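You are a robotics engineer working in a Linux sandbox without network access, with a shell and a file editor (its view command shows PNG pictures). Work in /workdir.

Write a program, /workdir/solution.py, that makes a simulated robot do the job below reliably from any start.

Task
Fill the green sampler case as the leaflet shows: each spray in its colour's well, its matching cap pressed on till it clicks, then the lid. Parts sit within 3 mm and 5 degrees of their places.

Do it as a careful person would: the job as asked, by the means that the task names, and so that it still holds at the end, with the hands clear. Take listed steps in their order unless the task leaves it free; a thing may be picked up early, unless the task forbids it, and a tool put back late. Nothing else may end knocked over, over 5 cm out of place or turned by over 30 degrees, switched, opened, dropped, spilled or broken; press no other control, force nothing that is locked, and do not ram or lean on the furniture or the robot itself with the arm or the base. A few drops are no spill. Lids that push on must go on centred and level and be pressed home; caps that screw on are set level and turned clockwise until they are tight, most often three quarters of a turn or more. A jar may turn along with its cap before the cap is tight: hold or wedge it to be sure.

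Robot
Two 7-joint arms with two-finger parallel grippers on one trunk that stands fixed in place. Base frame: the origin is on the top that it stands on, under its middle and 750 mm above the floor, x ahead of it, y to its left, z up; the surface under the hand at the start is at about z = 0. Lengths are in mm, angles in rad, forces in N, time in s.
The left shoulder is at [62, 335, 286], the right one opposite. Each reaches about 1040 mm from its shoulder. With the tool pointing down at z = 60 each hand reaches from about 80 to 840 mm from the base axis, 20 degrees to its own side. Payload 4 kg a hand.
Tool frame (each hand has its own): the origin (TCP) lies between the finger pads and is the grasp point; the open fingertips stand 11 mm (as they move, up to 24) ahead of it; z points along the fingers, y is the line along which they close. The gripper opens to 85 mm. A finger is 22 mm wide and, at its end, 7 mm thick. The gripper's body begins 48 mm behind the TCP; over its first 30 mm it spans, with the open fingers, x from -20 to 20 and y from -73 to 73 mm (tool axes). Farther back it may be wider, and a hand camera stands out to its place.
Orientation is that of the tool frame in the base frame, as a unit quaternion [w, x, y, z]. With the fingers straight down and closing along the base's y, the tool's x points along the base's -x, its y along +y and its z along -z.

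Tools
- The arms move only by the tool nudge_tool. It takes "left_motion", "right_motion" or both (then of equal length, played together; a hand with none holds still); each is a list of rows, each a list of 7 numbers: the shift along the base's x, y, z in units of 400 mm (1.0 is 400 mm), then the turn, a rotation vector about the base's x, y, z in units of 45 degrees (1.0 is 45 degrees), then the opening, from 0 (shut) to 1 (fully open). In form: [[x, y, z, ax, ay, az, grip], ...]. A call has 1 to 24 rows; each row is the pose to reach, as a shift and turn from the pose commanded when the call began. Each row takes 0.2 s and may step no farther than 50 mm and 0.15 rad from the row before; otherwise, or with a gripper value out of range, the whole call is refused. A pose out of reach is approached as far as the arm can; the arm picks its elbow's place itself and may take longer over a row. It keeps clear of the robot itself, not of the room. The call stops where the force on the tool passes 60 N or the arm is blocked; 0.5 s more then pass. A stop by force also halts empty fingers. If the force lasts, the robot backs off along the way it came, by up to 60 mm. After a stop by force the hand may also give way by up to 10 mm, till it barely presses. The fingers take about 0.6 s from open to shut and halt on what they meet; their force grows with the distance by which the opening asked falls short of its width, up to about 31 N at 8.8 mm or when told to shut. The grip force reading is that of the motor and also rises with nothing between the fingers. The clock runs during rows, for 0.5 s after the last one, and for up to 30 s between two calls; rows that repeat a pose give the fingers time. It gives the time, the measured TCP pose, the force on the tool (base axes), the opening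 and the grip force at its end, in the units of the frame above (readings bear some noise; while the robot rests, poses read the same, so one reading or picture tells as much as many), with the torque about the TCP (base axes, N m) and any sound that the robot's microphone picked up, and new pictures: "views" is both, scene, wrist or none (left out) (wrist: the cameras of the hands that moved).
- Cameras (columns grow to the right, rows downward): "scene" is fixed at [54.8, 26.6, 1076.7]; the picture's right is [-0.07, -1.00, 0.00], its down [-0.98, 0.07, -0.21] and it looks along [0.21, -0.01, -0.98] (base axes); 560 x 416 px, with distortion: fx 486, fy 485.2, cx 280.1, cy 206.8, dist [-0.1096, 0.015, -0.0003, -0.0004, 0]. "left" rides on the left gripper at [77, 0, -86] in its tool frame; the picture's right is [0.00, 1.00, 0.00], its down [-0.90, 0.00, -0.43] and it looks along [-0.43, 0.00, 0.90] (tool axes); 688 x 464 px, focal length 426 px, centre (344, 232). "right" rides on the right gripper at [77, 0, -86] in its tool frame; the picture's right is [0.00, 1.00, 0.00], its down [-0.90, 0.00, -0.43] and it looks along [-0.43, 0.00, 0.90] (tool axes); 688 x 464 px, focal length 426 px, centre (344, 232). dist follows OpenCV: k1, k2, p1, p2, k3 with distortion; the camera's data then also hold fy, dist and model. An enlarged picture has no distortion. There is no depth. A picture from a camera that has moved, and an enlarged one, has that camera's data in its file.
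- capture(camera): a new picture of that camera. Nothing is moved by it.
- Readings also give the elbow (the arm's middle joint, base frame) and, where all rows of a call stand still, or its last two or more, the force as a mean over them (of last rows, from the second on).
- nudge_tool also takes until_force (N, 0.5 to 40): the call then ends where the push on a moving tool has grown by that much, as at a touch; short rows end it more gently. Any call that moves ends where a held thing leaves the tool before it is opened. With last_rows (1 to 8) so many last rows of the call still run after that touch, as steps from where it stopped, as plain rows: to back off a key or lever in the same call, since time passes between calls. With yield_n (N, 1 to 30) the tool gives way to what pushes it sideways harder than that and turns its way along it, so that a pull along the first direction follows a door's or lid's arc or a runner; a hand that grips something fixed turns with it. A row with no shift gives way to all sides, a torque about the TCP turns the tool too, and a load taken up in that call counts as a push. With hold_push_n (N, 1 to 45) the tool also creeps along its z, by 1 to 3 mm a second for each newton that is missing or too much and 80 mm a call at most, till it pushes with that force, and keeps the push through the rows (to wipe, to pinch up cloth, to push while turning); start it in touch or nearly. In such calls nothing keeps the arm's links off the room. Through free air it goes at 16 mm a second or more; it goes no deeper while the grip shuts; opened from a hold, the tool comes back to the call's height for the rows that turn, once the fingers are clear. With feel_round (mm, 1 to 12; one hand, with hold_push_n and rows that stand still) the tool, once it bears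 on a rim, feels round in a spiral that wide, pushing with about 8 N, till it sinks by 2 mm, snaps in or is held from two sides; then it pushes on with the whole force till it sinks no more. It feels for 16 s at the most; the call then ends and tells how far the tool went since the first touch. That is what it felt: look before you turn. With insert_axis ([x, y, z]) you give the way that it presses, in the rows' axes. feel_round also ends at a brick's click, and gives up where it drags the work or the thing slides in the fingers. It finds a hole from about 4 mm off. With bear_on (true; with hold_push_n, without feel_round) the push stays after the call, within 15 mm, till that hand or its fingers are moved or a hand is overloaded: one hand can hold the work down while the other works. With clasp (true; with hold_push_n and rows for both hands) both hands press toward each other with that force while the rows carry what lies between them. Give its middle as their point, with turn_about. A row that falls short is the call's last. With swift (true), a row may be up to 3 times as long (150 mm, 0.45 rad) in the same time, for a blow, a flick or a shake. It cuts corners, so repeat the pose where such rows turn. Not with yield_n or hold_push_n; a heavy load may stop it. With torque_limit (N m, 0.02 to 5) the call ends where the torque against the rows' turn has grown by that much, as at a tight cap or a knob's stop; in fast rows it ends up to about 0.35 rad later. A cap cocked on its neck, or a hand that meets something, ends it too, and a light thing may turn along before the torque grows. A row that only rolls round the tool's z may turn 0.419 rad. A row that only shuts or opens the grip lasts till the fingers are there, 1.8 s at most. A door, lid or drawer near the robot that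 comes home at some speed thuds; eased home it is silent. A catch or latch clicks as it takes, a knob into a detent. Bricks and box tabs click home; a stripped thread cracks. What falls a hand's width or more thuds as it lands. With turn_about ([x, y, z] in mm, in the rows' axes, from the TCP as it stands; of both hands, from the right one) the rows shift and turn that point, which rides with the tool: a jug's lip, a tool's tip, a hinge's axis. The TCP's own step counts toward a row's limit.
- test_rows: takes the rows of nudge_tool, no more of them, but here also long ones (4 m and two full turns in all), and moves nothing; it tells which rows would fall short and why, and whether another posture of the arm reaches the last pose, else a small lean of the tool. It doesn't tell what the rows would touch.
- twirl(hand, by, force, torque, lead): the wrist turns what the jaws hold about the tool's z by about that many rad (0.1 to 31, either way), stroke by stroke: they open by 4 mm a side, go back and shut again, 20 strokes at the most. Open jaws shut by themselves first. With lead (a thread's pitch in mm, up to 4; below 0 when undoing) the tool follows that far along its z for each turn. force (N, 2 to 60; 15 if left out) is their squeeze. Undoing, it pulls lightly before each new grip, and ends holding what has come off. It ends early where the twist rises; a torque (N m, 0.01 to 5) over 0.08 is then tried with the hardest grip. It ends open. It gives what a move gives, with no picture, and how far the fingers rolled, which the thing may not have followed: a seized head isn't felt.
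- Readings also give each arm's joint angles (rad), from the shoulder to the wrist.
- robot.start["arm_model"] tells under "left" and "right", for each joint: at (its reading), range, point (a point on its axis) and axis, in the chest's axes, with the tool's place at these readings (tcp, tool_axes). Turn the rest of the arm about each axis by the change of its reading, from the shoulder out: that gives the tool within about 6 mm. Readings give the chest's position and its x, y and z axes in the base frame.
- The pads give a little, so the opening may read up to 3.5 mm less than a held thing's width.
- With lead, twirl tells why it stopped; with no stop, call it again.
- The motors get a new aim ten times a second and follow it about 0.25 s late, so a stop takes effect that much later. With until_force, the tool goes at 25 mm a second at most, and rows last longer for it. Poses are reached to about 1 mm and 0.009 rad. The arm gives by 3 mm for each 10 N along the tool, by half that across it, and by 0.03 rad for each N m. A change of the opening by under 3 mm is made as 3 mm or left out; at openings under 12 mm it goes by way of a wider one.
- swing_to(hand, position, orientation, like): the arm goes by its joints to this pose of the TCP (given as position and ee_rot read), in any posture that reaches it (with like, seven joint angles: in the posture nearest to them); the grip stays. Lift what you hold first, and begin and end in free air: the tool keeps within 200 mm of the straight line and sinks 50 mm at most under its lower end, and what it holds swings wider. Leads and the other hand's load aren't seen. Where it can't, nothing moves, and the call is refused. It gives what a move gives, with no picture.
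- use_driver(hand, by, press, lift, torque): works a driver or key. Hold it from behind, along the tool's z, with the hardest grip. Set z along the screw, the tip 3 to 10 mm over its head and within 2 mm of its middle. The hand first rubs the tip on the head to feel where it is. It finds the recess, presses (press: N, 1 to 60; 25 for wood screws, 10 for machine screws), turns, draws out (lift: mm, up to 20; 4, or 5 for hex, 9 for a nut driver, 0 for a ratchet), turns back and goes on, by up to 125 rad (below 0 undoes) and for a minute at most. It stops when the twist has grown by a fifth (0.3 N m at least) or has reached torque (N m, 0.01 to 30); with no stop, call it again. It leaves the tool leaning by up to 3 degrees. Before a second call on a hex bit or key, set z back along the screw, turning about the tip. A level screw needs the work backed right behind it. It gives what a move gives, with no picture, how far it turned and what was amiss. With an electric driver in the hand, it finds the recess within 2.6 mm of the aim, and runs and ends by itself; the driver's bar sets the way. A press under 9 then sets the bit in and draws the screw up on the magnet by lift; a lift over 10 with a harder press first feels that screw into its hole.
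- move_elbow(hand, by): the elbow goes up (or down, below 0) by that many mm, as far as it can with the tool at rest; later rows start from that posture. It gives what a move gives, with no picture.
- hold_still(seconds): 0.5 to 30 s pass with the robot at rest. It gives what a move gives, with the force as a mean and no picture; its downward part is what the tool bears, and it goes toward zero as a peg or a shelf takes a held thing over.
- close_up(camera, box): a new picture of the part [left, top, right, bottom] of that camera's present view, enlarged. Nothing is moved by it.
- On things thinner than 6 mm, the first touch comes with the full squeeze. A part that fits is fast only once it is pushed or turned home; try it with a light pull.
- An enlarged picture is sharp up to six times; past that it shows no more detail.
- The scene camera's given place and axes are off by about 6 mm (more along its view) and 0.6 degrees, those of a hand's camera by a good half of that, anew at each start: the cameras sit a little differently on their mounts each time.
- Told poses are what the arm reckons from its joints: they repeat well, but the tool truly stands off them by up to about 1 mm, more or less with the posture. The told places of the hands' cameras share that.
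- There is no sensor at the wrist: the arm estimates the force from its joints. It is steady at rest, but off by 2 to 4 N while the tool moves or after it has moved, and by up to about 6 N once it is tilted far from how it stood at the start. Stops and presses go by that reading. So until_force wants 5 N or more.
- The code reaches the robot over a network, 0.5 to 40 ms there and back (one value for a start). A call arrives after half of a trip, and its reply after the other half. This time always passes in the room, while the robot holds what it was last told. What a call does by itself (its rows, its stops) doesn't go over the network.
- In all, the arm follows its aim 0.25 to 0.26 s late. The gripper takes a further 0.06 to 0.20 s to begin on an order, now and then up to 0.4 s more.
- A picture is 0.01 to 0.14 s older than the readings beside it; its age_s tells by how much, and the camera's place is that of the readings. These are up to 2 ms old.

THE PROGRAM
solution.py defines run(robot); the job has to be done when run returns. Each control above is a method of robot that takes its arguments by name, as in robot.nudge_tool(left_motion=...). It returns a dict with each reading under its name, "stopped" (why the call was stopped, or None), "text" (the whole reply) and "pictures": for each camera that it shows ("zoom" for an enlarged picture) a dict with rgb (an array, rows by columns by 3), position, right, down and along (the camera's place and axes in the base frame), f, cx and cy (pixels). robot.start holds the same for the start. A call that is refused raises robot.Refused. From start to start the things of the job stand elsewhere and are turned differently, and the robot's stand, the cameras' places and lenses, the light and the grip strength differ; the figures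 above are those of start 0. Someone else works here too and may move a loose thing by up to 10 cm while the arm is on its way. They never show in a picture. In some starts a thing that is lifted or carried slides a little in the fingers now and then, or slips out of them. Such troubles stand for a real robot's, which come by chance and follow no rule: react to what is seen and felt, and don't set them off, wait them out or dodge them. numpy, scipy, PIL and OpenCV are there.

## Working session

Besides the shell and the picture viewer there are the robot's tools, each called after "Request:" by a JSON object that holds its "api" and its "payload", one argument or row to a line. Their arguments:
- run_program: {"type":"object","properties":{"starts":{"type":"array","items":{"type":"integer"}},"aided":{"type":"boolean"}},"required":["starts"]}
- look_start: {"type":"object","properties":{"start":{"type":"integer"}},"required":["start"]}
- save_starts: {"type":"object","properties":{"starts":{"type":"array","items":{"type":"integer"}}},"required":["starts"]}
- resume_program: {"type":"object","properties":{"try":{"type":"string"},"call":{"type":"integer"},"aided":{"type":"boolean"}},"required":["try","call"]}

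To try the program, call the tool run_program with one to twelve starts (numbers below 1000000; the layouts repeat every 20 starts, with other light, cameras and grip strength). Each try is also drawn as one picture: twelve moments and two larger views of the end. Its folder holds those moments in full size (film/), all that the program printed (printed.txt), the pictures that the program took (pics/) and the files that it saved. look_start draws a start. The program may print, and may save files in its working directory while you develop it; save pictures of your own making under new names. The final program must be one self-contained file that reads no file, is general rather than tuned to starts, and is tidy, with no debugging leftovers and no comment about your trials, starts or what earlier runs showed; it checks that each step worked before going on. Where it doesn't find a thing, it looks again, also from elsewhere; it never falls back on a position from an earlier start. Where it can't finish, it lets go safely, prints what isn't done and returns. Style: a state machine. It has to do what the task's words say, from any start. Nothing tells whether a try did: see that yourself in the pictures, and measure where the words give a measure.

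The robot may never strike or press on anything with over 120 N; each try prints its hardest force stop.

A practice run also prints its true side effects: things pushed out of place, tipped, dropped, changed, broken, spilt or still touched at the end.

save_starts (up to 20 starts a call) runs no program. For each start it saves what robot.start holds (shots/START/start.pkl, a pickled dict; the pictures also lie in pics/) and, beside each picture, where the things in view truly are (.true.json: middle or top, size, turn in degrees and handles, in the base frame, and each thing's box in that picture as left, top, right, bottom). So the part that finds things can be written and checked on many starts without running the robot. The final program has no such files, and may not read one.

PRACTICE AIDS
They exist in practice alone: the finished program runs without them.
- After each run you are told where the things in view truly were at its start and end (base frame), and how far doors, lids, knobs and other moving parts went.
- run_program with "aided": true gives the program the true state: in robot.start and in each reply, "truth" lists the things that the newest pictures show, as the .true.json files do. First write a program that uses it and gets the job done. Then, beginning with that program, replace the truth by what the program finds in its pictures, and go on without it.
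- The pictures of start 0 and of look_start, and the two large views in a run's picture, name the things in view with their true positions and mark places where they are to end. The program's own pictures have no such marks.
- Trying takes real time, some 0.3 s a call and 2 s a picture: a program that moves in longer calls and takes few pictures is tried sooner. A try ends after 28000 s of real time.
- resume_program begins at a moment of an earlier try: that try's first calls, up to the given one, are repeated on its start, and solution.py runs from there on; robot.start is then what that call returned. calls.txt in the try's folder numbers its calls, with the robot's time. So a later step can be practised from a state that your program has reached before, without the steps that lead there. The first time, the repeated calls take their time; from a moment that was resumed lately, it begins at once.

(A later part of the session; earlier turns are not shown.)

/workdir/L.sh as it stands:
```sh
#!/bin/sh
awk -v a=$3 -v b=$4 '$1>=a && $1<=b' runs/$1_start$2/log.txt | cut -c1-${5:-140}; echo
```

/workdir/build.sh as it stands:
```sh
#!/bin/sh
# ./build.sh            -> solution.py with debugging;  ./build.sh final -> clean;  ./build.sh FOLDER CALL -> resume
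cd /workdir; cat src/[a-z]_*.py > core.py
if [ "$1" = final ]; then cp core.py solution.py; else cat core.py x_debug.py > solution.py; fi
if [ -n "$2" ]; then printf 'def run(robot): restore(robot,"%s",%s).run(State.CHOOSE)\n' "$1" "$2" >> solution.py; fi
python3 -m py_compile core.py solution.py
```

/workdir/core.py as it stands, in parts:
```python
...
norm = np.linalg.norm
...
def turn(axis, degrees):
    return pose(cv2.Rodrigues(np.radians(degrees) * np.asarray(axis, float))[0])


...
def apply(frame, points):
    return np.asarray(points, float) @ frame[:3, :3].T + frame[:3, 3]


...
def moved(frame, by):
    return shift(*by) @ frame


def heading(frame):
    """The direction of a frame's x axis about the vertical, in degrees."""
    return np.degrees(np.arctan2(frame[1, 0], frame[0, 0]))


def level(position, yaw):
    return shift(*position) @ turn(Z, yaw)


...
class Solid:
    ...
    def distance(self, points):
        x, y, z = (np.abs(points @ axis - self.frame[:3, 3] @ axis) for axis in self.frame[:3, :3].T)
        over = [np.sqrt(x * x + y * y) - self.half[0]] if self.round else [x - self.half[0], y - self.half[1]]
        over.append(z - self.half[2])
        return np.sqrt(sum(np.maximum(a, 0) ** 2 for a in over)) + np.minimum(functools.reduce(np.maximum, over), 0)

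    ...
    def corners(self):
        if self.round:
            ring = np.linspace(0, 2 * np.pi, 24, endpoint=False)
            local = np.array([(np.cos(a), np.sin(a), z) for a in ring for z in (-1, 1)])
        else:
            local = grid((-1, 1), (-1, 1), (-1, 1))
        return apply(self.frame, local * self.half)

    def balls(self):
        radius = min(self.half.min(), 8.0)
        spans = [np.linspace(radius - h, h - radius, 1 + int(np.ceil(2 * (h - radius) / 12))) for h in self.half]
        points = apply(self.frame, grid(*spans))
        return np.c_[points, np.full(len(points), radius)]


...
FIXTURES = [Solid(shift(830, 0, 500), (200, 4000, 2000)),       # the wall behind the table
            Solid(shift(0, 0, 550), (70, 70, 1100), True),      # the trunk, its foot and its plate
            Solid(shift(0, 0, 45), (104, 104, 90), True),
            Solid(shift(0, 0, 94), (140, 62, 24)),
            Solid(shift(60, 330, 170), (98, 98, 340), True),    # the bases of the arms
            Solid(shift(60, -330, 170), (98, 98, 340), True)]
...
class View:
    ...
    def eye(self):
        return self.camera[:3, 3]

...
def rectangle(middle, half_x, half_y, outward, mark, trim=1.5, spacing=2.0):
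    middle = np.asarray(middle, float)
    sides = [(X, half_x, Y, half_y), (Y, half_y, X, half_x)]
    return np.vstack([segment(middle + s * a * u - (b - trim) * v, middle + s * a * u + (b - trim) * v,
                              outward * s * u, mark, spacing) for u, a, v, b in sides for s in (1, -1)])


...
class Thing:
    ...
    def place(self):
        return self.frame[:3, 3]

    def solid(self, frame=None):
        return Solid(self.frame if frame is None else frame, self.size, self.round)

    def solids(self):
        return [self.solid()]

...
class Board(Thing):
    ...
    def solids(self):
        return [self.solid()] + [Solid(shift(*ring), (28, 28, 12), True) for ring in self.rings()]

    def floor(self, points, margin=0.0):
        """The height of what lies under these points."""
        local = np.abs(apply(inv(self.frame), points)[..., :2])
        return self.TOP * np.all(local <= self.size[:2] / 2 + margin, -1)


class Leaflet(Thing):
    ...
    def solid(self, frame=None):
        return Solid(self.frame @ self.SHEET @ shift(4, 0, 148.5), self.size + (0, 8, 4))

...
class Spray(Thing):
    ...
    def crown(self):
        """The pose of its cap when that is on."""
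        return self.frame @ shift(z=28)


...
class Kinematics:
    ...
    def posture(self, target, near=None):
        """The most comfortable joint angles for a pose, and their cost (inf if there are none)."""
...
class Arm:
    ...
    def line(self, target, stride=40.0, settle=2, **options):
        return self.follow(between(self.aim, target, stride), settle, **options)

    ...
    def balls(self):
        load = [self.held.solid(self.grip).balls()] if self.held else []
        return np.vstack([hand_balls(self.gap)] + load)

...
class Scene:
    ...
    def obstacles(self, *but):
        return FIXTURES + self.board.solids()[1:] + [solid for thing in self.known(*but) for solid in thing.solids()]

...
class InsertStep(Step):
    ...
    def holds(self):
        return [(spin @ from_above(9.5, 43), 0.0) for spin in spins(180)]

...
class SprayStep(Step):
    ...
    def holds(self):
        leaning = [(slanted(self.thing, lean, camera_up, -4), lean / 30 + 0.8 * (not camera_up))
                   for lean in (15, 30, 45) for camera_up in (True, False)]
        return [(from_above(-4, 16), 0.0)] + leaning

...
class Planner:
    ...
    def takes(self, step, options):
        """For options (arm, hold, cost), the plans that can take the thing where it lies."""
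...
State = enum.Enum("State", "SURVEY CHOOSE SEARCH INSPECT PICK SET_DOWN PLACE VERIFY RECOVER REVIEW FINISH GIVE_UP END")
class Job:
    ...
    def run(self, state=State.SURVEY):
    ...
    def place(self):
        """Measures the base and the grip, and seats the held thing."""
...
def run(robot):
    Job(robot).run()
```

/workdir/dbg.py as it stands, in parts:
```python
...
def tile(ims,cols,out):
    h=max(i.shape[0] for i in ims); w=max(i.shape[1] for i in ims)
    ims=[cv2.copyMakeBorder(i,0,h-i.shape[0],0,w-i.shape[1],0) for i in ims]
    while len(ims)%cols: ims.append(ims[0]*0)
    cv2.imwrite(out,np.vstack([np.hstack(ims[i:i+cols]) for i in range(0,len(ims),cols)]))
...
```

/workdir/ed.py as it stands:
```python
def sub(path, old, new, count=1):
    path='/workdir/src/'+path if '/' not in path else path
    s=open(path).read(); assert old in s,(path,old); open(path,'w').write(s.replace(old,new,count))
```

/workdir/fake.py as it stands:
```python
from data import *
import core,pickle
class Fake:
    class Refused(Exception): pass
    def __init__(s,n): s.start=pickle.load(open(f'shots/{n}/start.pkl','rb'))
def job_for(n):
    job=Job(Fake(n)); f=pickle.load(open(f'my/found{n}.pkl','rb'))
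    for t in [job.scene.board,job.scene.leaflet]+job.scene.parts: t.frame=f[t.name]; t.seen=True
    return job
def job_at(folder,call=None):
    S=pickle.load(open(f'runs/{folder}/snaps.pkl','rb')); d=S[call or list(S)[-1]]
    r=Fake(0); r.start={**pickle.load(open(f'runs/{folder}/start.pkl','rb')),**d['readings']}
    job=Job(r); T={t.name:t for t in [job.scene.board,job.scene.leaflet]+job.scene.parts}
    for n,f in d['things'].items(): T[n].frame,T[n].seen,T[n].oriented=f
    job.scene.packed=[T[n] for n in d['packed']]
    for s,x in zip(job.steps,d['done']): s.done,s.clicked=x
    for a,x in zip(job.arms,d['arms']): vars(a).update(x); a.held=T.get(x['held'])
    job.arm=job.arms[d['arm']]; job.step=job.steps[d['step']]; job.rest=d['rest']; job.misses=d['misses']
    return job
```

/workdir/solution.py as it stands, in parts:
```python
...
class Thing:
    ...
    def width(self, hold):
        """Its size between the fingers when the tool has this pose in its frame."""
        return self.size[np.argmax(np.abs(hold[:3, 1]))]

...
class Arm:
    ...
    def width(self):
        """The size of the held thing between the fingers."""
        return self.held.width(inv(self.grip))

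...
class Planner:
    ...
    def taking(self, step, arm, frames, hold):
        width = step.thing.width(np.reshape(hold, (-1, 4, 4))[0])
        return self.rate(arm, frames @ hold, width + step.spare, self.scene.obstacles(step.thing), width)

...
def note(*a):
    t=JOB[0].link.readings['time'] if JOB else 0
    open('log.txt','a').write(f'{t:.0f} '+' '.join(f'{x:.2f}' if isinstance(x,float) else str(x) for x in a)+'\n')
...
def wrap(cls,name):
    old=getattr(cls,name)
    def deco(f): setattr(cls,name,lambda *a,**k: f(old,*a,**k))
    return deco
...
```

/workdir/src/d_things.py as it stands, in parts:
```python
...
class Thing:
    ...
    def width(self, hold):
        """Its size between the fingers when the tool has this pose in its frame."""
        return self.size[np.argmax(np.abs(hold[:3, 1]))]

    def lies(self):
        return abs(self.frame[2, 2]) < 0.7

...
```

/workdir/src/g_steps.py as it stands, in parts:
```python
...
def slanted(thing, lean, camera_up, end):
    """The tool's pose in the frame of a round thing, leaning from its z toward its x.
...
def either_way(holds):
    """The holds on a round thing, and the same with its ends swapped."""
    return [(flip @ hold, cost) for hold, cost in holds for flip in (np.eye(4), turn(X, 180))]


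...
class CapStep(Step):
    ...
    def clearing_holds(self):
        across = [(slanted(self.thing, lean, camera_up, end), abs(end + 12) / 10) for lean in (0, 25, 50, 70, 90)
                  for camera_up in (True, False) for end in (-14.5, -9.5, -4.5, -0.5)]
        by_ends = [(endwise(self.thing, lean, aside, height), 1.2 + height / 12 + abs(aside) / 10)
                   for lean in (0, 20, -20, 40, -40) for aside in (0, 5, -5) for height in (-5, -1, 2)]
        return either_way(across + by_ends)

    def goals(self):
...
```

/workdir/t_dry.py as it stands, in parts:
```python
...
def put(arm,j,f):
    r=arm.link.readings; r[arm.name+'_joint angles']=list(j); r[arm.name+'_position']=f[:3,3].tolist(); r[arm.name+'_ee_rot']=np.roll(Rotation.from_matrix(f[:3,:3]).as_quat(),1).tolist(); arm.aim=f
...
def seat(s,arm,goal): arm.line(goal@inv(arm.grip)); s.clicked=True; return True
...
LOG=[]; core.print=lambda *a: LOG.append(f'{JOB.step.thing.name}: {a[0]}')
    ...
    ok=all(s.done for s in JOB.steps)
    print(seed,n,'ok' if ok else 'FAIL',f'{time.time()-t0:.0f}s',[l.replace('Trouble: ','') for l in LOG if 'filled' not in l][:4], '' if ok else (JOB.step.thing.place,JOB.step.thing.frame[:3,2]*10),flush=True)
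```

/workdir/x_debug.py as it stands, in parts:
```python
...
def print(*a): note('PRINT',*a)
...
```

View /workdir/my/m1.png

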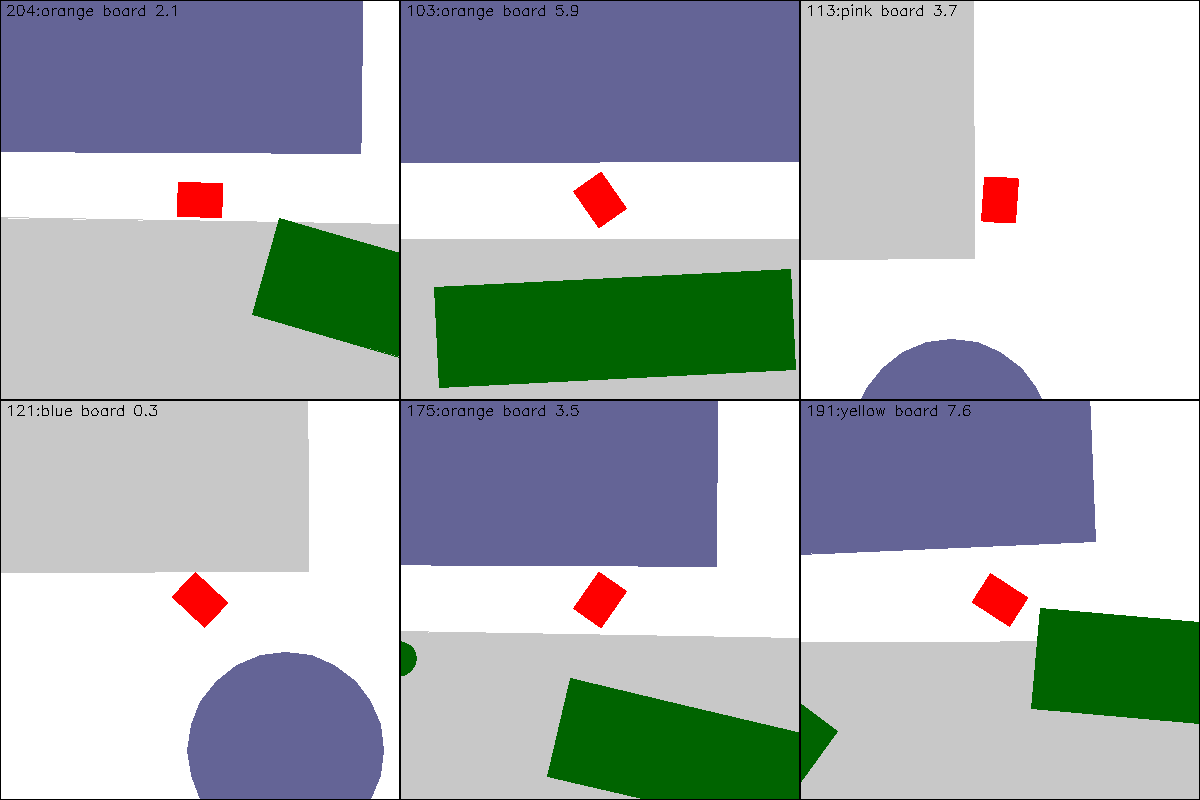

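```bash
cd /workdir && cat > t_roll.py <<'E'
import sys
from t_dry import *
def dropped(seed):
    r=np.random.default_rng(seed); n=int(r.choice([s for s in range(20) if s!=10])); job=job_for(n); sc=job.scene
    k=r.integers(5); cap=sc.caps[k]
    sc.insert.frame=level(sc.case.place+10*Z,heading(sc.case.frame)+180*r.integers(2))
    for i,s in enumerate(sc.sprays):
        s.frame=sc.insert.seat(i)
        if i<k: sc.caps[i].frame=s.crown()
    job.step=job.steps[6+k]; obs=sc.obstacles(cap); B=cap.solid(np.eye(4)).balls()*(1,1,1,1.06)
    def at(p,yaw):
        f=level(p*(1,1,0),yaw)@turn(Y,90); fl=sc.board.floor(p); f=moved(f,(fl+8.5)*Z)
        d=min(s.distance(cap.solid(f).corners()).min() for s in obs)
        if fl==0: d=min(d,sc.board.solid().distance(cap.solid(f).corners()*(1,1,0)+4*Z).min())
        return f,d
    while True:
        p=cap.place+(sc.case.place-cap.place)*r.uniform(0,1)+r.normal(0,35,3); yaw=r.uniform(0,360); f,d=at(p,yaw)
        if d>0: break
    if r.random()<.7:
        u=apply(turn(Z,yaw),Y); q=p.copy()
        for i in range(int(r.exponential(60))):
            q=q+u; g,d=at(q,yaw)
            if d>0: f=g
            elif f[2,3]>12 and g[2,3]<12 and min(s.distance(cap.solid(g).corners()).min() for s in obs)>0: continue
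            else: break
    cap.frame=f; cap.oriented=True
    return n,job,cap
if __name__=='__main__':
  seeds=[int(a) for a in sys.argv[1].split(',')] if ',' in sys.argv[1] else range(*map(int,sys.argv[1:4]))
  for seed in seeds:
    n,job,cap=dropped(seed); step=job.step
    if cap.place[1]<-410 or cap.place[0]<20: continue
    ok=any(job.planner.takes(step,[(arm,h,c) for h,c in holds()]) for holds in (step.handling_holds,step.holds,step.clearing_holds) for arm in job.arms[::1 if cap.place[1]>0 else -1])
    if not ok:
        job.scene.lid.seen=False
        nolid=any(job.planner.takes(step,[(arm,h,c) for h,c in holds()]) for holds in (step.handling_holds,step.holds,step.clearing_holds) for arm in job.arms)
    print(seed,'ok' if ok else f'FAIL {"lid" if nolid else "other"} {cap.place}',flush=True)
E
(timeout 500 python3 t_roll.py 0 1000 2 > my/a.txt & timeout 500 python3 t_roll.py 1 1000 2 > my/b.txt; wait; cat my/a.txt my/b.txt | cut -d' ' -f2,3 | sort | uniq -c; grep -h FAIL my/a.txt my/b.txt | cut -d' ' -f1,3 | tr '\n' ' ')
```

```text
     19 FAIL lid
     37 FAIL other
    938 ok
12 lid 44 lid 68 other 178 other 290 other 316 other 338 lid 342 lid 414 other 418 other 444 other 488 other 578 other 672 lid 674 lid 710 other 754 other 792 other 812 other 840 other 944 lid 960 other 966 lid 77 lid 101 other 119 other 187 lid 203 lid 225 other 231 lid 239 other 241 lid 285 other 355 other 385 lid 429 other 439 other 441 lid 445 other 539 other 551 other 591 lid 595 other 629 other 653 lid 657 other 735 other 753 lid 817 other 821 other 853 lid 873 other 915 other 937 other 947 other 963 other 
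```

```bash
cd /workdir && cat > t_rollplot.py <<'E'
import sys
from t_roll import *
ims=[]
for seed in sys.argv[1:]:
    n,job,cap=dropped(int(seed)); sc=job.scene
    im=np.full((200,200,3),255,np.uint8)
    px=lambda P: np.int32(np.c_[100-(P[:,1]-cap.place[1])*1.2,100-(P[:,0]-cap.place[0])*1.2])
    def poly(s,col): cv2.fillConvexPoly(im,cv2.convexHull(px(s.corners())),col)
    poly(sc.board.solid(),(200,200,200))
    for s in FIXTURES[1:]+sc.leaflet.solids()+sc.board.solids()[1:]: poly(s,(150,100,100))
    for t in sc.parts: poly(t.solid(),(0,0,255) if t is cap else (0,100,0) if t is not sc.lid else (0,180,0))
    cv2.line(im,*map(tuple,px(apply(cap.frame,[(0,0,0),(0,0,16)]))),(0,0,0),2)
    cv2.putText(im,f'{seed} {cap.place[:2]}',(3,12),0,.4,(0,0,0)); cv2.rectangle(im,(0,0),(199,199),0); ims.append(im)
dbg.tile(ims,8,'my/m1.png')
E
grep -h FAIL my/a.txt my/b.txt | sort -k3,3 -k1,1n | cut -d' ' -f1 > my/fails.txt; python3 t_rollplot.py $(cat my/fails.txt)
```

```text
(no output)
```

View /workdir/my/m1.png

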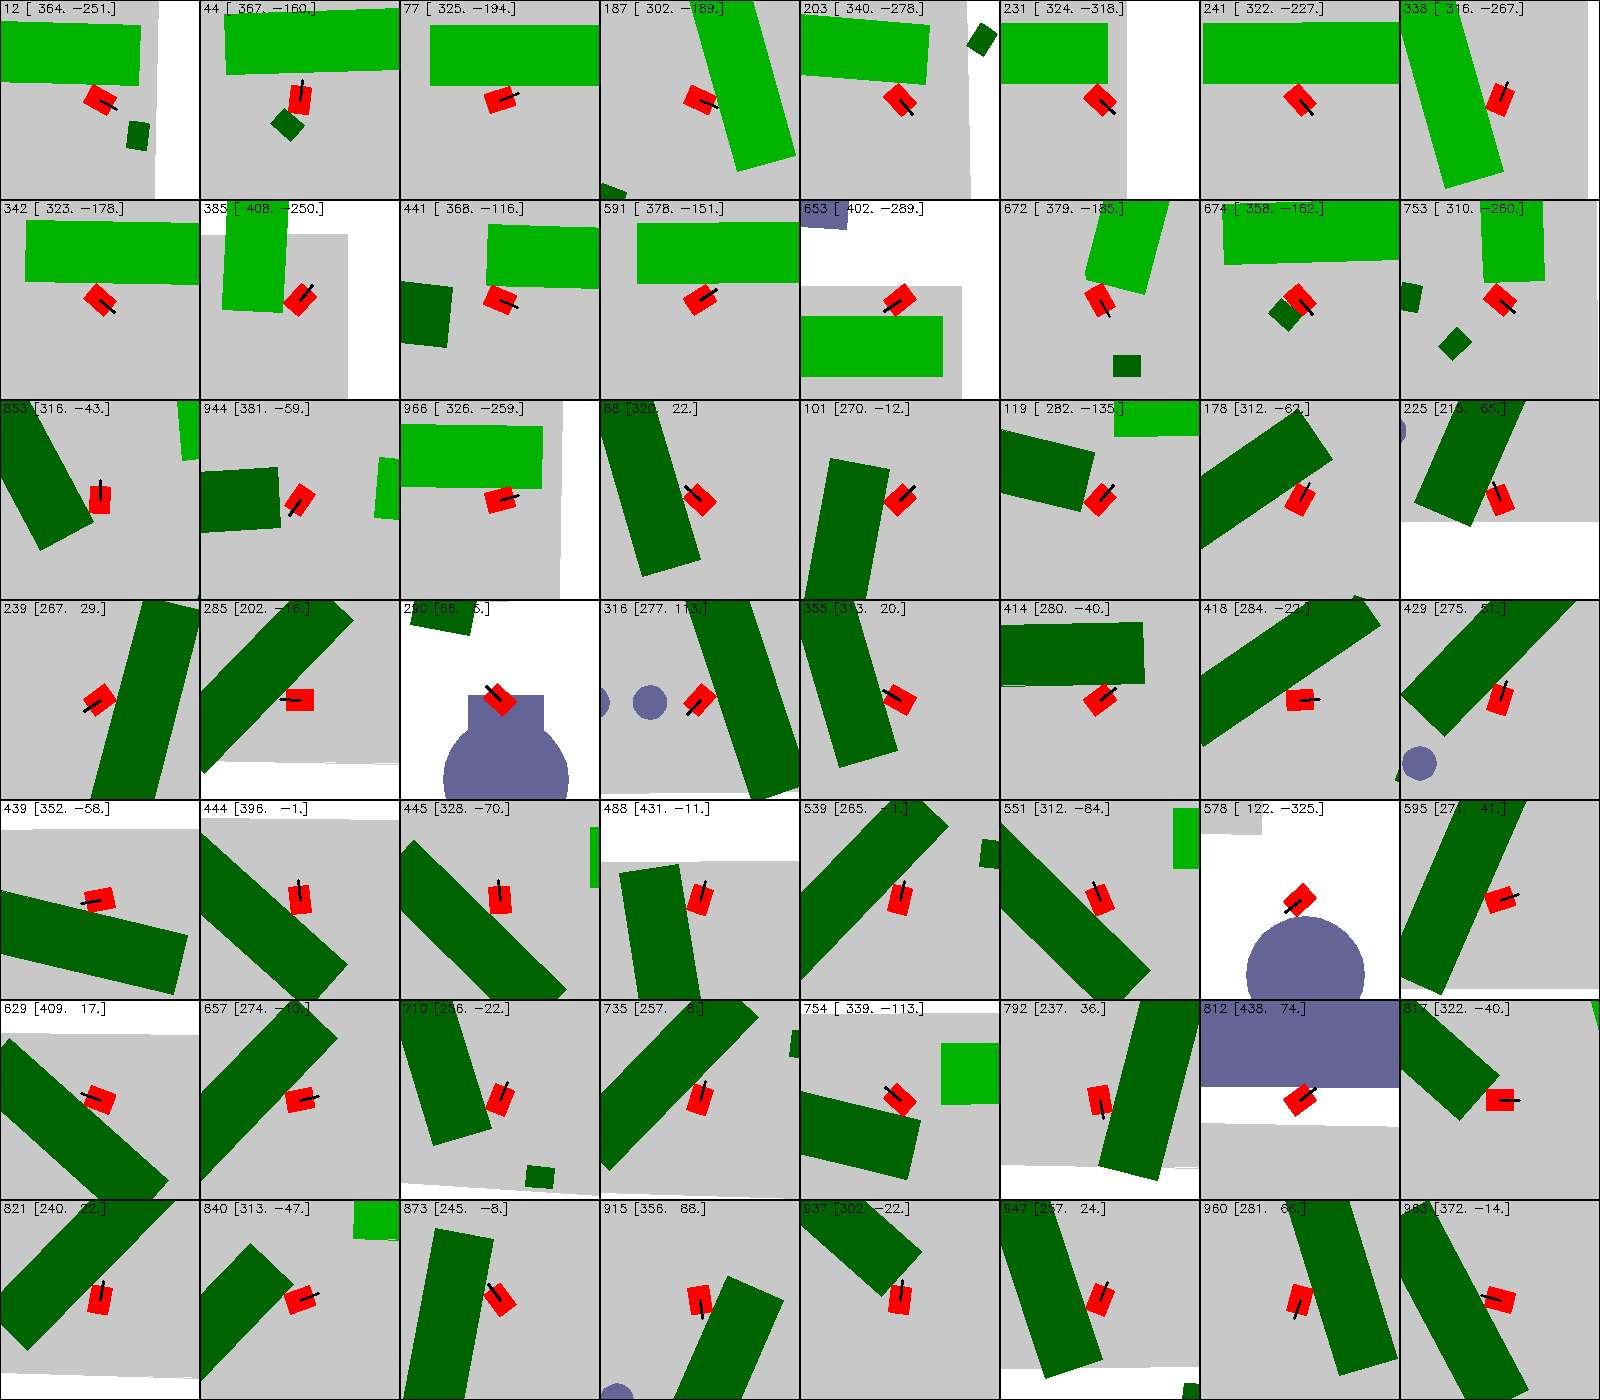

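```bash
cd /workdir && python3 - <<'E'
from ed import sub
sub('d_things.py','''        return self.size[np.argmax(np.abs(hold[:3, 1]))]
''','''        closing = np.abs(hold[:3, 1])
        return round(self.size @ (norm(closing[:2]), 0, closing[2])) if self.round else self.size[np.argmax(closing)]
''')
sub('g_steps.py','''        return either_way(across + by_ends)
''','''        askew = [(turn(X, yaw) @ slanted(self.thing, lean, camera_up, -9.5), 4.0)
                 for yaw in (15, -15, 30, -30, 45, -45, 60, -60, 75, -75) for lean in (90, 72, 55, 38)
                 for camera_up in (True, False)]
        return either_way(across + by_ends + askew * self.thing.lies())
''')
E
./build.sh; time python3 t_roll.py $(paste -sd, my/fails.txt) | grep FAIL
```

```text
Traceback (most recent call last):
  File "/workdir/t_roll.py", line 33, in <module>
    ok=any(job.planner.takes(step,[(arm,h,c) for h,c in holds()]) for holds in (step.handling_holds,step.holds,step.clearing_holds) for arm in job.arms[::1 if cap.place[1]>0 else -1])
  File "/workdir/t_roll.py", line 33, in <genexpr>
    ok=any(job.planner.takes(step,[(arm,h,c) for h,c in holds()]) for holds in (step.handling_holds,step.holds,step.clearing_holds) for arm in job.arms[::1 if cap.place[1]>0 else -1])
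                                                        ~~~~~^^
  File "/workdir/core.py", line 1549, in clearing_holds
    return either_way(across + by_ends + askew * self.thing.lies())
                                         ~~~~~~^~~~~~~~~~~~~~~~~~~
TypeError: can't multiply sequence by non-int of type 'numpy.bool'

real	0m1.137s
user	0m1.059s
sys	0m0.082s
```

```bash
cd /workdir && python3 - <<'E'
from ed import sub
sub('g_steps.py','''askew * self.thing.lies())''','''(askew if self.thing.lies() else []))''')
E
./build.sh; time python3 t_roll.py $(paste -sd, my/fails.txt) | grep FAIL
cat > t_roll2.py <<'E'
from t_roll import *
import t_dry
for seed in map(int,sys.argv[1].split(',')):
    n,job,cap=dropped(seed); t_dry.JOB=job; LOG.clear(); t0=time.time(); job.PATIENCE=6; cap.oriented=False
    for s in job.steps[:job.steps.index(job.step)]: s.done=True; s.clicked=True; job.scene.packed.append(s.thing)
    job.steps=job.steps[:job.steps.index(job.step)+1]
    for a in job.arms: put(a,a.model.posture(a.parking)[0],a.parking)
    job.run(State.CHOOSE)
    print(seed,job.step.done,f'{time.time()-t0:.0f}s',[l for l in LOG if 'filled' not in l][:3],flush=True)
E
(timeout 500 python3 t_roll2.py $(head -28 my/fails.txt | paste -sd,) > my/a.txt & timeout 500 python3 t_roll2.py $(tail -28 my/fails.txt | paste -sd,) > my/b.txt; wait; cat my/a.txt my/b.txt | grep -v "True.*\[\]" | cut -c1-200; cut -d' ' -f3 my/a.txt | tr '\n' ' ')
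```

```text
44 FAIL lid [ 367. -160.   18.]
441 FAIL lid [ 368. -116.   18.]
674 FAIL lid [ 358. -162.   18.]
966 FAIL lid [ 326. -259.   18.]
290 FAIL other [66.  5.  8.]
629 FAIL other [409.  17.  18.]
754 FAIL lid [ 339. -113.   18.]
44 False 10s ['yellow cap: Trouble: no hand can take the yellow cap.', 'yellow cap: Trouble: no hand can take the yellow cap.', 'yellow cap: Trouble: no hand can take the yellow cap.']
203 True 16s ['blue cap: Trouble: the left arm finds no free way.']
441 False 8s ['pink cap: Trouble: no hand can take the pink cap.', 'pink cap: Trouble: no hand can take the pink cap.', 'pink cap: Trouble: no hand can take the pink cap.']
674 False 8s ['pink cap: Trouble: no hand can take the pink cap.', 'pink cap: Trouble: no hand can take the pink cap.', 'pink cap: Trouble: no hand can take the pink cap.']
944 True 20s ['pink cap: Trouble: the left arm finds no free way.']
966 False 7s ['pink cap: Trouble: no hand can take the pink cap.', 'pink cap: Trouble: no hand can take the pink cap.', 'pink cap: Trouble: no hand can take the pink cap.']
290 False 6s ['pink cap: Trouble: no hand can take the pink cap.', 'pink cap: Trouble: no hand can take the pink cap.', 'pink cap: Trouble: no hand can take the pink cap.']
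629 False 10s ['orange cap: Trouble: no hand can take the orange cap.', 'orange cap: Trouble: no hand can take the orange cap.', 'orange cap: Trouble: no hand can take the orange cap.']
754 False 8s ['blue cap: Trouble: no hand can take the blue cap.', 'blue cap: Trouble: no hand can take the blue cap.', 'blue cap: Trouble: no hand can take the blue cap.']
5s 10s 5s 5s 16s 4s 5s 5s 5s 4s 8s 5s 4s 4s 8s 6s 4s 20s 7s 4s 5s 6s 4s 4s 5s 5s 6s 5s 
real	0m29.708s
user	0m28.749s
sys	0m0.508s
```

```bash
cd /workdir && cat > x_askew.py <<'E'

FORCED=[]
@wrap(Planner,'plan')
def _(old,self,step,w):
    if isinstance(step,CapStep) and step not in FORCED and step.thing.lies():
        FORCED.append(step); yaw=(15,-30,45,-60,75)[len(FORCED)-1]
        lean=(72,55,38)[int(step.thing.place[0])%3]
        holds=either_way([(turn(X,yaw)@slanted(step.thing,l,True,-9.5),abs(l-lean)/10) for l in (72,55,38)])
        for plan in self.takes(step,[(arm,h,c) for arm in self.arms for h,c in holds]):
            for rests in self.scene.rests(step.thing,step.base.place):
                costs=self.taking(step,plan.arm,rests,plan.hold)
                if np.isfinite(costs).any():
                    note('ASKEW',yaw,lean,step.thing.width(plan.hold)); return plan._replace(rest=rests[np.argmin(costs)])
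    return old(self,step,w)
E
./build.sh; cat x_askew.py >> solution.py
```

```text
(no output)
```

Request:
{"api": "run_program", "payload": {
  "starts": [75,76,77,78],
  "aided": true
}}

```text
start 75: the program ran to its end; ended at 1174 s after 559 calls; force stops 0; side effects: none; picture: runs/047_start75/film.png
truly, at the start (base frame, mm): sampler case middle [223.0, 21.0, 25.0], turned 136.0 degrees; foam insert middle [351.0, 231.0, 32.0], turned 94.0 degrees; sampler lid middle [364.0, -205.0, 44.0], turned -91.0 degrees; yellow sample spray middle [229.0, 188.0, 44.0], turned -91.0 degrees; pink sample spray middle [231.0, 332.0, 44.0], turned -91.0 degrees; purple sample spray middle [229.0, 140.0, 44.0], turned -91.0 degrees; blue sample spray middle [231.0, 284.0, 44.0], turned -91.0 degrees; orange sample spray middle [230.0, 236.0, 44.0], turned -91.0 degrees; yellow spray cap middle [214.0, -168.0, 18.0], turned 20.0 degrees; pink spray cap middle [299.0, -303.0, 18.0], turned 17.0 degrees; purple spray cap middle [257.0, -111.0, 18.0], turned 6.0 degrees; sampler leaflet middle [548.0, -16.0, 133.0], turned -90.0 degrees; sampler kit board middle [285.0, 31.0, 11.0], turned -91.0 degrees
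truly, at the end (base frame, mm): sampler case middle [224.0, 21.0, 25.0], turned 135.0 degrees; foam insert middle [225.0, 21.0, 35.0], turned 135.0 degrees; sampler lid middle [226.0, 20.0, 76.0], turned -45.0 degrees; yellow sample spray middle [271.0, -24.0, 67.0], turned 46.0 degrees; pink sample spray middle [249.0, -2.0, 67.0], turned 118.0 degrees; purple sample spray middle [225.0, 21.0, 67.0], turned 180.0 degrees; blue sample spray middle [203.0, 44.0, 67.0], turned 98.0 degrees; orange sample spray middle [180.0, 67.0, 67.0], turned 44.0 degrees; yellow spray cap middle [271.0, -24.0, 95.0], turned -3.0 degrees; pink spray cap middle [249.0, -2.0, 95.0], turned 5.0 degrees; purple spray cap middle [225.0, 21.0, 95.0], turned 60.0 degrees; blue spray cap middle [203.0, 44.0, 95.0], turned 25.0 degrees; orange spray cap middle [180.0, 67.0, 95.0], turned -20.0 degrees

start 76: the program ran to its end; ended at 1172 s after 548 calls; force stops 0; side effects: none; picture: runs/047_start76/film.png
truly, at the start (base frame, mm): sampler case middle [262.0, -9.0, 25.0], turned -15.0 degrees; foam insert middle [417.0, 302.0, 32.0], turned 93.0 degrees; sampler lid middle [414.0, -153.0, 44.0], turned 81.0 degrees; yellow sample spray middle [259.0, 202.0, 44.0], turned -91.0 degrees; pink sample spray middle [261.0, 346.0, 44.0], turned -91.0 degrees; purple sample spray middle [258.0, 154.0, 44.0], turned -91.0 degrees; blue sample spray middle [260.0, 298.0, 44.0], turned -91.0 degrees; orange sample spray middle [260.0, 250.0, 44.0], turned -91.0 degrees; yellow spray cap middle [334.0, 206.0, 18.0], turned -160.0 degrees; pink spray cap middle [301.0, -269.0, 18.0], turned 156.0 degrees; purple spray cap middle [287.0, -90.0, 18.0], turned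 148.0 degrees; blue spray cap middle [228.0, -308.0, 9.0], turned 101.0 degrees; orange spray cap middle [359.0, -317.0, 9.0], turned -59.0 degrees; sampler leaflet middle [585.0, 76.0, 133.0], turned -86.0 degrees; sampler kit board middle [314.0, 45.0, 11.0], turned -91.0 degrees
truly, at the end (base frame, mm): sampler case middle [252.0, -9.0, 25.0], turned -15.0 degrees; foam insert middle [251.0, -9.0, 35.0], turned 165.0 degrees; sampler lid middle [251.0, -9.0, 76.0], turned -15.0 degrees; yellow sample spray middle [313.0, -26.0, 67.0], turned 39.0 degrees; pink sample spray middle [282.0, -17.0, 67.0], turned 46.0 degrees; purple sample spray middle [251.0, -8.0, 67.0], turned 151.0 degrees; blue sample spray middle [220.0, 0.0, 67.0], turned 135.0 degrees; orange sample spray middle [189.0, 7.0, 67.0], turned 92.0 degrees; yellow spray cap middle [313.0, -26.0, 95.0], turned 42.0 degrees; pink spray cap middle [282.0, -17.0, 95.0], turned 79.0 degrees; purple spray cap middle [251.0, -8.0, 95.0], turned 99.0 degrees; blue spray cap middle [220.0, 0.0, 95.0], turned 154.0 degrees; orange spray cap middle [189.0, 7.0, 95.0], turned 161.0 degrees

start 77: the program ran to its end; ended at 593 s after 274 calls; force stops 0; side effects: none; picture: runs/047_start77/film.png
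truly, at the start (base frame, mm): sampler case middle [286.0, 78.0, 25.0], turned -24.0 degrees; foam insert middle [457.0, 355.0, 32.0], turned -141.0 degrees; sampler lid middle [480.0, -220.0, 43.0], turned -15.0 degrees; yellow sample spray middle [274.0, 206.0, 44.0], turned -90.0 degrees; pink sample spray middle [274.0, 350.0, 44.0], turned -90.0 degrees; purple sample spray middle [274.0, 158.0, 44.0], turned -90.0 degrees; blue sample spray middle [274.0, 302.0, 44.0], turned -90.0 degrees; orange sample spray middle [274.0, 254.0, 44.0], turned -90.0 degrees; yellow spray cap middle [363.0, -107.0, 18.0], turned 107.0 degrees; pink spray cap middle [447.0, -346.0, 9.0], turned -27.0 degrees; purple spray cap middle [204.0, 192.0, 18.0], turned -148.0 degrees; orange spray cap middle [325.0, -207.0, 18.0], turned -72.0 degrees; sampler leaflet middle [594.0, 53.0, 133.0], turned -88.0 degrees; sampler kit board middle [331.0, 50.0, 11.0], turned -90.0 degrees
truly, at the end (base frame, mm): sampler case middle [285.0, 79.0, 25.0], turned -24.0 degrees; foam insert middle [284.0, 80.0, 35.0], turned 156.0 degrees; sampler lid middle [480.0, -220.0, 43.0], turned -15.0 degrees; yellow sample spray middle [343.0, 54.0, 67.0], turned -129.0 degrees; pink sample spray middle [313.0, 66.0, 67.0], turned 93.0 degrees; purple sample spray middle [284.0, 80.0, 67.0], turned -153.0 degrees; blue sample spray middle [254.0, 92.0, 67.0], turned 93.0 degrees; orange sample spray middle [225.0, 106.0, 67.0], turned -108.0 degrees; yellow spray cap middle [343.0, 54.0, 95.0], turned -17.0 degrees; pink spray cap middle [158.0, -41.0, 9.0], turned -119.0 degrees; purple spray cap middle [205.0, 190.0, 17.0], turned -63.0 degrees; blue spray cap middle [291.0, -311.0, 9.0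], turned 173.0 degrees; orange spray cap middle [327.0, -207.0, 17.0], turned -1.0 degrees

start 78: the program ran to its end; ended at 1113 s after 539 calls; force stops 0; side effects: none; picture: runs/047_start78/film.png
truly, at the start (base frame, mm): sampler case middle [370.0, 17.0, 25.0], turned -171.0 degrees; foam insert middle [407.0, 343.0, 32.0], turned -165.0 degrees; sampler lid middle [491.0, -215.0, 42.0], turned 177.0 degrees; yellow sample spray middle [273.0, 206.0, 44.0], turned -90.0 degrees; pink sample spray middle [273.0, 350.0, 44.0], turned -90.0 degrees; purple sample spray middle [273.0, 158.0, 44.0], turned -90.0 degrees; blue sample spray middle [273.0, 302.0, 44.0], turned -90.0 degrees; orange sample spray middle [273.0, 254.0, 44.0], turned -90.0 degrees; yellow spray cap middle [289.0, -279.0, 18.0], turned 50.0 degrees; pink spray cap middle [327.0, -313.0, 9.0], turned 131.0 degrees; purple spray cap middle [229.0, -222.0, 18.0], turned 86.0 degrees; blue spray cap middle [181.0, -89.0, 9.0], turned -75.0 degrees; orange spray cap middle [228.0, -120.0, 18.0], turned 116.0 degrees; sampler leaflet middle [621.0, 64.0, 133.0], turned -87.0 degrees; sampler kit board middle [331.0, 50.0, 11.0], turned -90.0 degrees
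truly, at the end (base frame, mm): sampler case middle [375.0, 21.0, 25.0], turned -172.0 degrees; foam insert middle [376.0, 21.0, 35.0], turned 8.0 degrees; sampler lid middle [376.0, 22.0, 76.0], turned -172.0 degrees; yellow sample spray middle [312.0, 13.0, 67.0], turned -20.0 degrees; pink sample spray middle [344.0, 17.0, 67.0], turned -105.0 degrees; purple sample spray middle [376.0, 22.0, 67.0], turned -49.0 degrees; blue sample spray middle [408.0, 26.0, 67.0], turned -118.0 degrees; orange sample spray middle [440.0, 30.0, 67.0], turned -55.0 degrees; yellow spray cap middle [312.0, 13.0, 95.0], turned -147.0 degrees; pink spray cap middle [344.0, 17.0, 95.0], turned 6.0 degrees; purple spray cap middle [376.0, 22.0, 95.0], turned 23.0 degrees; blue spray cap middle [408.0, 26.0, 95.0], turned 22.0 degrees; orange spray cap middle [440.0, 30.0, 95.0], turned 83.0 degrees
```

```bash
cd /workdir && for s in 75 76 78; do echo == $s; grep -E "ASKEW|PRINT|thud" runs/047_start$s/log.txt | cut -c1-90 | sed 's/PRINT Trouble: //' | tr '\n' ';'; echo; done; ./L.sh 047 77 410 600 130 | grep -v -E "RECOVER|STOP"
```

```text
== 75
353 ASKEW 15 55 22;381 the yellow cap sits badly in the fingers.;391 the yellow cap sits badly in the fingers.;405 the yellow cap sits badly in the fingers.;528 ASKEW -30 38 26;560 the pink cap sits badly in the fingers.;570 the pink cap sits badly in the fingers.;588 the pink cap sits badly in the fingers.;616 the pink cap is not where it was.;657 the pink cap did not go home.;710 ASKEW 45 38 28;813 ASKEW -60 38 28;970 ASKEW 75 55 26;998 the orange cap sits badly in the fingers.;1008 the orange cap sits badly in the fingers.;1020 the orange cap sits badly in the fingers.;1174 PRINT The sampler case is filled and closed.;
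== 76
371 ASKEW 15 72 22;399 the yellow cap sits badly in the fingers.;408 the yellow cap sits badly in the fingers.;420 the yellow cap sits badly in the fingers.;541 ASKEW -30 72 26;568 the pink cap sits badly in the fingers.;578 the pink cap sits badly in the fingers.;591 the pink cap sits badly in the fingers.;620 the pink cap is not where it was.;713 ASKEW 45 72 28;935 ASKEW 75 72 26;960 the orange cap sits badly in the fingers.;969 the orange cap sits badly in the fingers.;983 the orange cap sits badly in the fingers.;1172 PRINT The sampler case is filled and closed.;
== 78
317 ASKEW 15 72 22;344 the yellow cap sits badly in the fingers.;353 the yellow cap sits badly in the fingers.;367 the yellow cap sits badly in the fingers.;479 ASKEW -30 72 26;506 the pink cap sits badly in the fingers.;515 the pink cap sits badly in the fingers.;528 the pink cap sits badly in the fingers.;552 the pink cap is not where it was.;678 ASKEW 45 55 28;708 the purple cap sits badly in the fingers.;715 the purple cap sits badly in the fingers.;728 the purple cap sits badly in the fingers.;755 the purple cap is not where it was.;907 ASKEW 75 72 26;942 the orange cap sits badly in the fingers.;951 the orange cap sits badly in the fingers.;964 the orange cap sits badly in the fingers.;1113 PRINT The sampler case is filled and closed.;
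422   see yellow cap 0.92 1.71 [ 1.2 -0.9  0.5  0.   0.   0. ] err [-0.8 -0.  -0.9] k063
428   see yellow cap 0.88 1.63 [-0.1 -0.2 -0.1  0.   0.  -0.4] err [-0.9 -0.3 -1. ] k064
433   grip 1.00 64 [ 0.5  0.   0.6  0.1  0.2 -0.3] 16.40 err [-0.4 -1.4 -0. ] k065
433 PLACE yellow cap #214
440   see yellow spray 0.88 1.63 [-1.   1.  -0.4 -0.6  0.4  0. ] err [-1.5  0.8 -1.1] k066 k067
443   grip 0.98 64 [-0.  -0.   0.1 -0.   0.1  0.1] 16.40 err [-1.2  0.4 -0.8] k068
455 heard snap
455   felt 20 h -0.54
455   seat True [ 0.7  1.6 -0.1  0.2  0.7  0.1] [-1.5 -3.4  7.4]
459 VERIFY yellow cap #229
459   see yellow cap 0.98 1.33 [ -0.4   0.3   0.1  -0.6   0.1 -34.9] err [-0.6  0.6 -1.1] k069
459 INSPECT pink cap #230
464   see pink cap 0.92 1.54 [-0. -0. -0. -0.  0.  0.] err [-0.6  1.1 -0.6] k070
469   see pink cap 0.95 1.43 [-0.  -0.  -0.2  0.1 -0.   0.1] err [-0.8  1.1 -1.7] k071 k072
469   bore 0.009602228 [0.4 0.9 0. ]
469 PICK pink cap #234
469 ASKEW -30 38 26
485   see pink cap 1.00 1.73 [-0.5 -0.9  0.4  0.  -0.   0.1] err [-1.2  0.3 -1.2] k073
491   see pink cap 0.98 1.71 [-0.1 -0.2  0.1  0.  -0.  -0.1] err [-1.4  0.1 -1.1] k074
497   NOGRIP 0.07 42 [0. 0. 0. 0. 0. 0.] 16.90 err [ 1.7  1.5 -0.2] k075
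497 PRINT Trouble: the pink cap sits badly in the fingers.
507   NOGRIP 0.07 42 [0. 0. 0. 0. 0. 0.] 16.90 err [ 1.6  1.4 -0.3] k076
507 PRINT Trouble: the pink cap sits badly in the fingers.
516 SET_DOWN pink cap #249
518 REFUSED swing_to was refused: it found no way there; nothing moved [0.54, 0.68, 0.52, 1.45, -0.02, 1.61, -2.6] [-0.04, 0.5, -0
536   grip 0.79 34 [ 18.4   0.5 -15.3   0.   10.9   0.1] 16.90 err [-3.5  2.1 23.7] k077
549   felt 8 h -54.00
549 PRINT Trouble: the right hand was stopped on its way down.
551 REVIEW pink cap #256
555   see lid 0.95 1.37 [ 0.9 -0.6 -0.3  0.4  0.2 -0.1] err [ 0.7 -0.3 -3.2] k078
555   see purple cap 0.88 1.29 [ -0.8  -2.    0.   -0.    0.1 -10.3] err [-1.9  0.4  0.5] k079
555   see blue cap 0.94 1.38 [-0.4 -0.7 -0.1 -0.  -0.1 -0.4] err [-1.1  0.1 -0.7] k080
555   see orange cap 1.00 1.40 [-0.4 -0.7 -0.1 -0.   0.  -0. ] err [-1.6  0.6  0.4] k081
555 SET_DOWN pink cap #258
555 PRINT Trouble: there is no place to set the pink cap down.
558 SET_DOWN pink cap #259
558 PRINT Trouble: there is no place to set the pink cap down.
560 SET_DOWN pink cap #260
560 PRINT Trouble: there is no place to set the pink cap down.
562 SET_DOWN pink cap #261
562 PRINT Trouble: there is no place to set the pink cap down.
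564 REVIEW pink cap #262
568   UNSEEN lid 0.00 -0.00 [0. 0. 0. 0. 0. 0.] err [ 0.7 -0.3 -3.2] k082
568   seek lid False 0.00 [ 480.7 -220.3   39.8] err [ 0.7 -0.3 -3.2] k083
568   see purple cap 0.88 1.27 [ 0.1 -2.2 -0.1  0.  -0.   9. ] err [-1.8 -1.8  0.4] k084
568   UNSEEN blue cap 0.00 -0.00 [0. 0. 0. 0. 0. 0.]  k085
568   seek blue cap False 0.00 [ 289.9 -310.9    8.3]  k086
568   UNSEEN orange cap 0.00 -0.00 [0. 0. 0. 0. 0. 0.] err [-1.6  0.6  0.4] k087
568   seek orange cap False 0.00 [ 325.4 -206.4   17.4] err [-1.6  0.6  0.4] k088
568 SET_DOWN pink cap #264
568 PRINT Trouble: there is no place to set the pink cap down.
568 GIVE_UP pink cap #264
568 real time 952.79
570 SET_DOWN pink cap #265
580   felt 8 h -65.54
593 PRINT Not in place: pink cap, purple cap, blue cap, orange cap, lid.
```

```bash
cd /workdir && ls && wc -l src/* && cat build.sh
```

```text
L.sh
__pycache__
build.sh
core.py
data.py
dbg.py
ed.py
fake.py
kin0.py
lib0.py
mont.py
my
pics
runs
s.sh
shots
solution.py
src
start0
t_5.py
t_ba.py
t_bore.py
t_box.py
t_cal.py
t_cal2.py
t_caps.py
t_carry.py
t_col.py
t_cov.py
t_dims.py
t_dims2.py
t_dims3.py
t_dry.py
t_dryplot.py
t_find.py
t_fing.py
t_hand.py
t_held.py
t_held2.py
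t_i66.py
t_insp.py
t_joint.py
t_kin.py
t_leaf.py
t_lid.py
t_map.py
t_ov.py
t_plan.py
t_rings.py
t_roll.py
t_roll2.py
t_rollplot.py
t_room.py
t_sp.py
t_survey.py
t_survey2.py
t_tint.py
t_trav.py
t_vp.py
t_wb.py
t_weak.py
t_why.py
tf.sh
x_1.py
x_2.py
x_3.py
x_4.py
x_5.py
x_6.py
x_7.py
x_8.py
x_9.py
x_askew.py
x_debug.py
x_drop.py
x_leafview.py
x_meas.py
x_note.py
x_survey.py
  105 src/a_base.py
   99 src/b_parts.py
  261 src/c_fit.py
   54 src/d_see.py
  379 src/d_things.py
  406 src/e_arm.py
   80 src/f_scene.py
  205 src/g_steps.py
  115 src/h_plan.py
  351 src/i_job.py
 2055 total
#!/bin/sh
# ./build.sh            -> solution.py with debugging;  ./build.sh final -> clean;  ./build.sh FOLDER CALL -> resume
cd /workdir; cat src/[a-z]_*.py > core.py
if [ "$1" = final ]; then cp core.py solution.py; else cat core.py x_debug.py > solution.py; fi
if [ -n "$2" ]; then printf 'def run(robot): restore(robot,"%s",%s).run(State.CHOOSE)\n' "$1" "$2" >> solution.py; fi
python3 -m py_compile core.py solution.py
```

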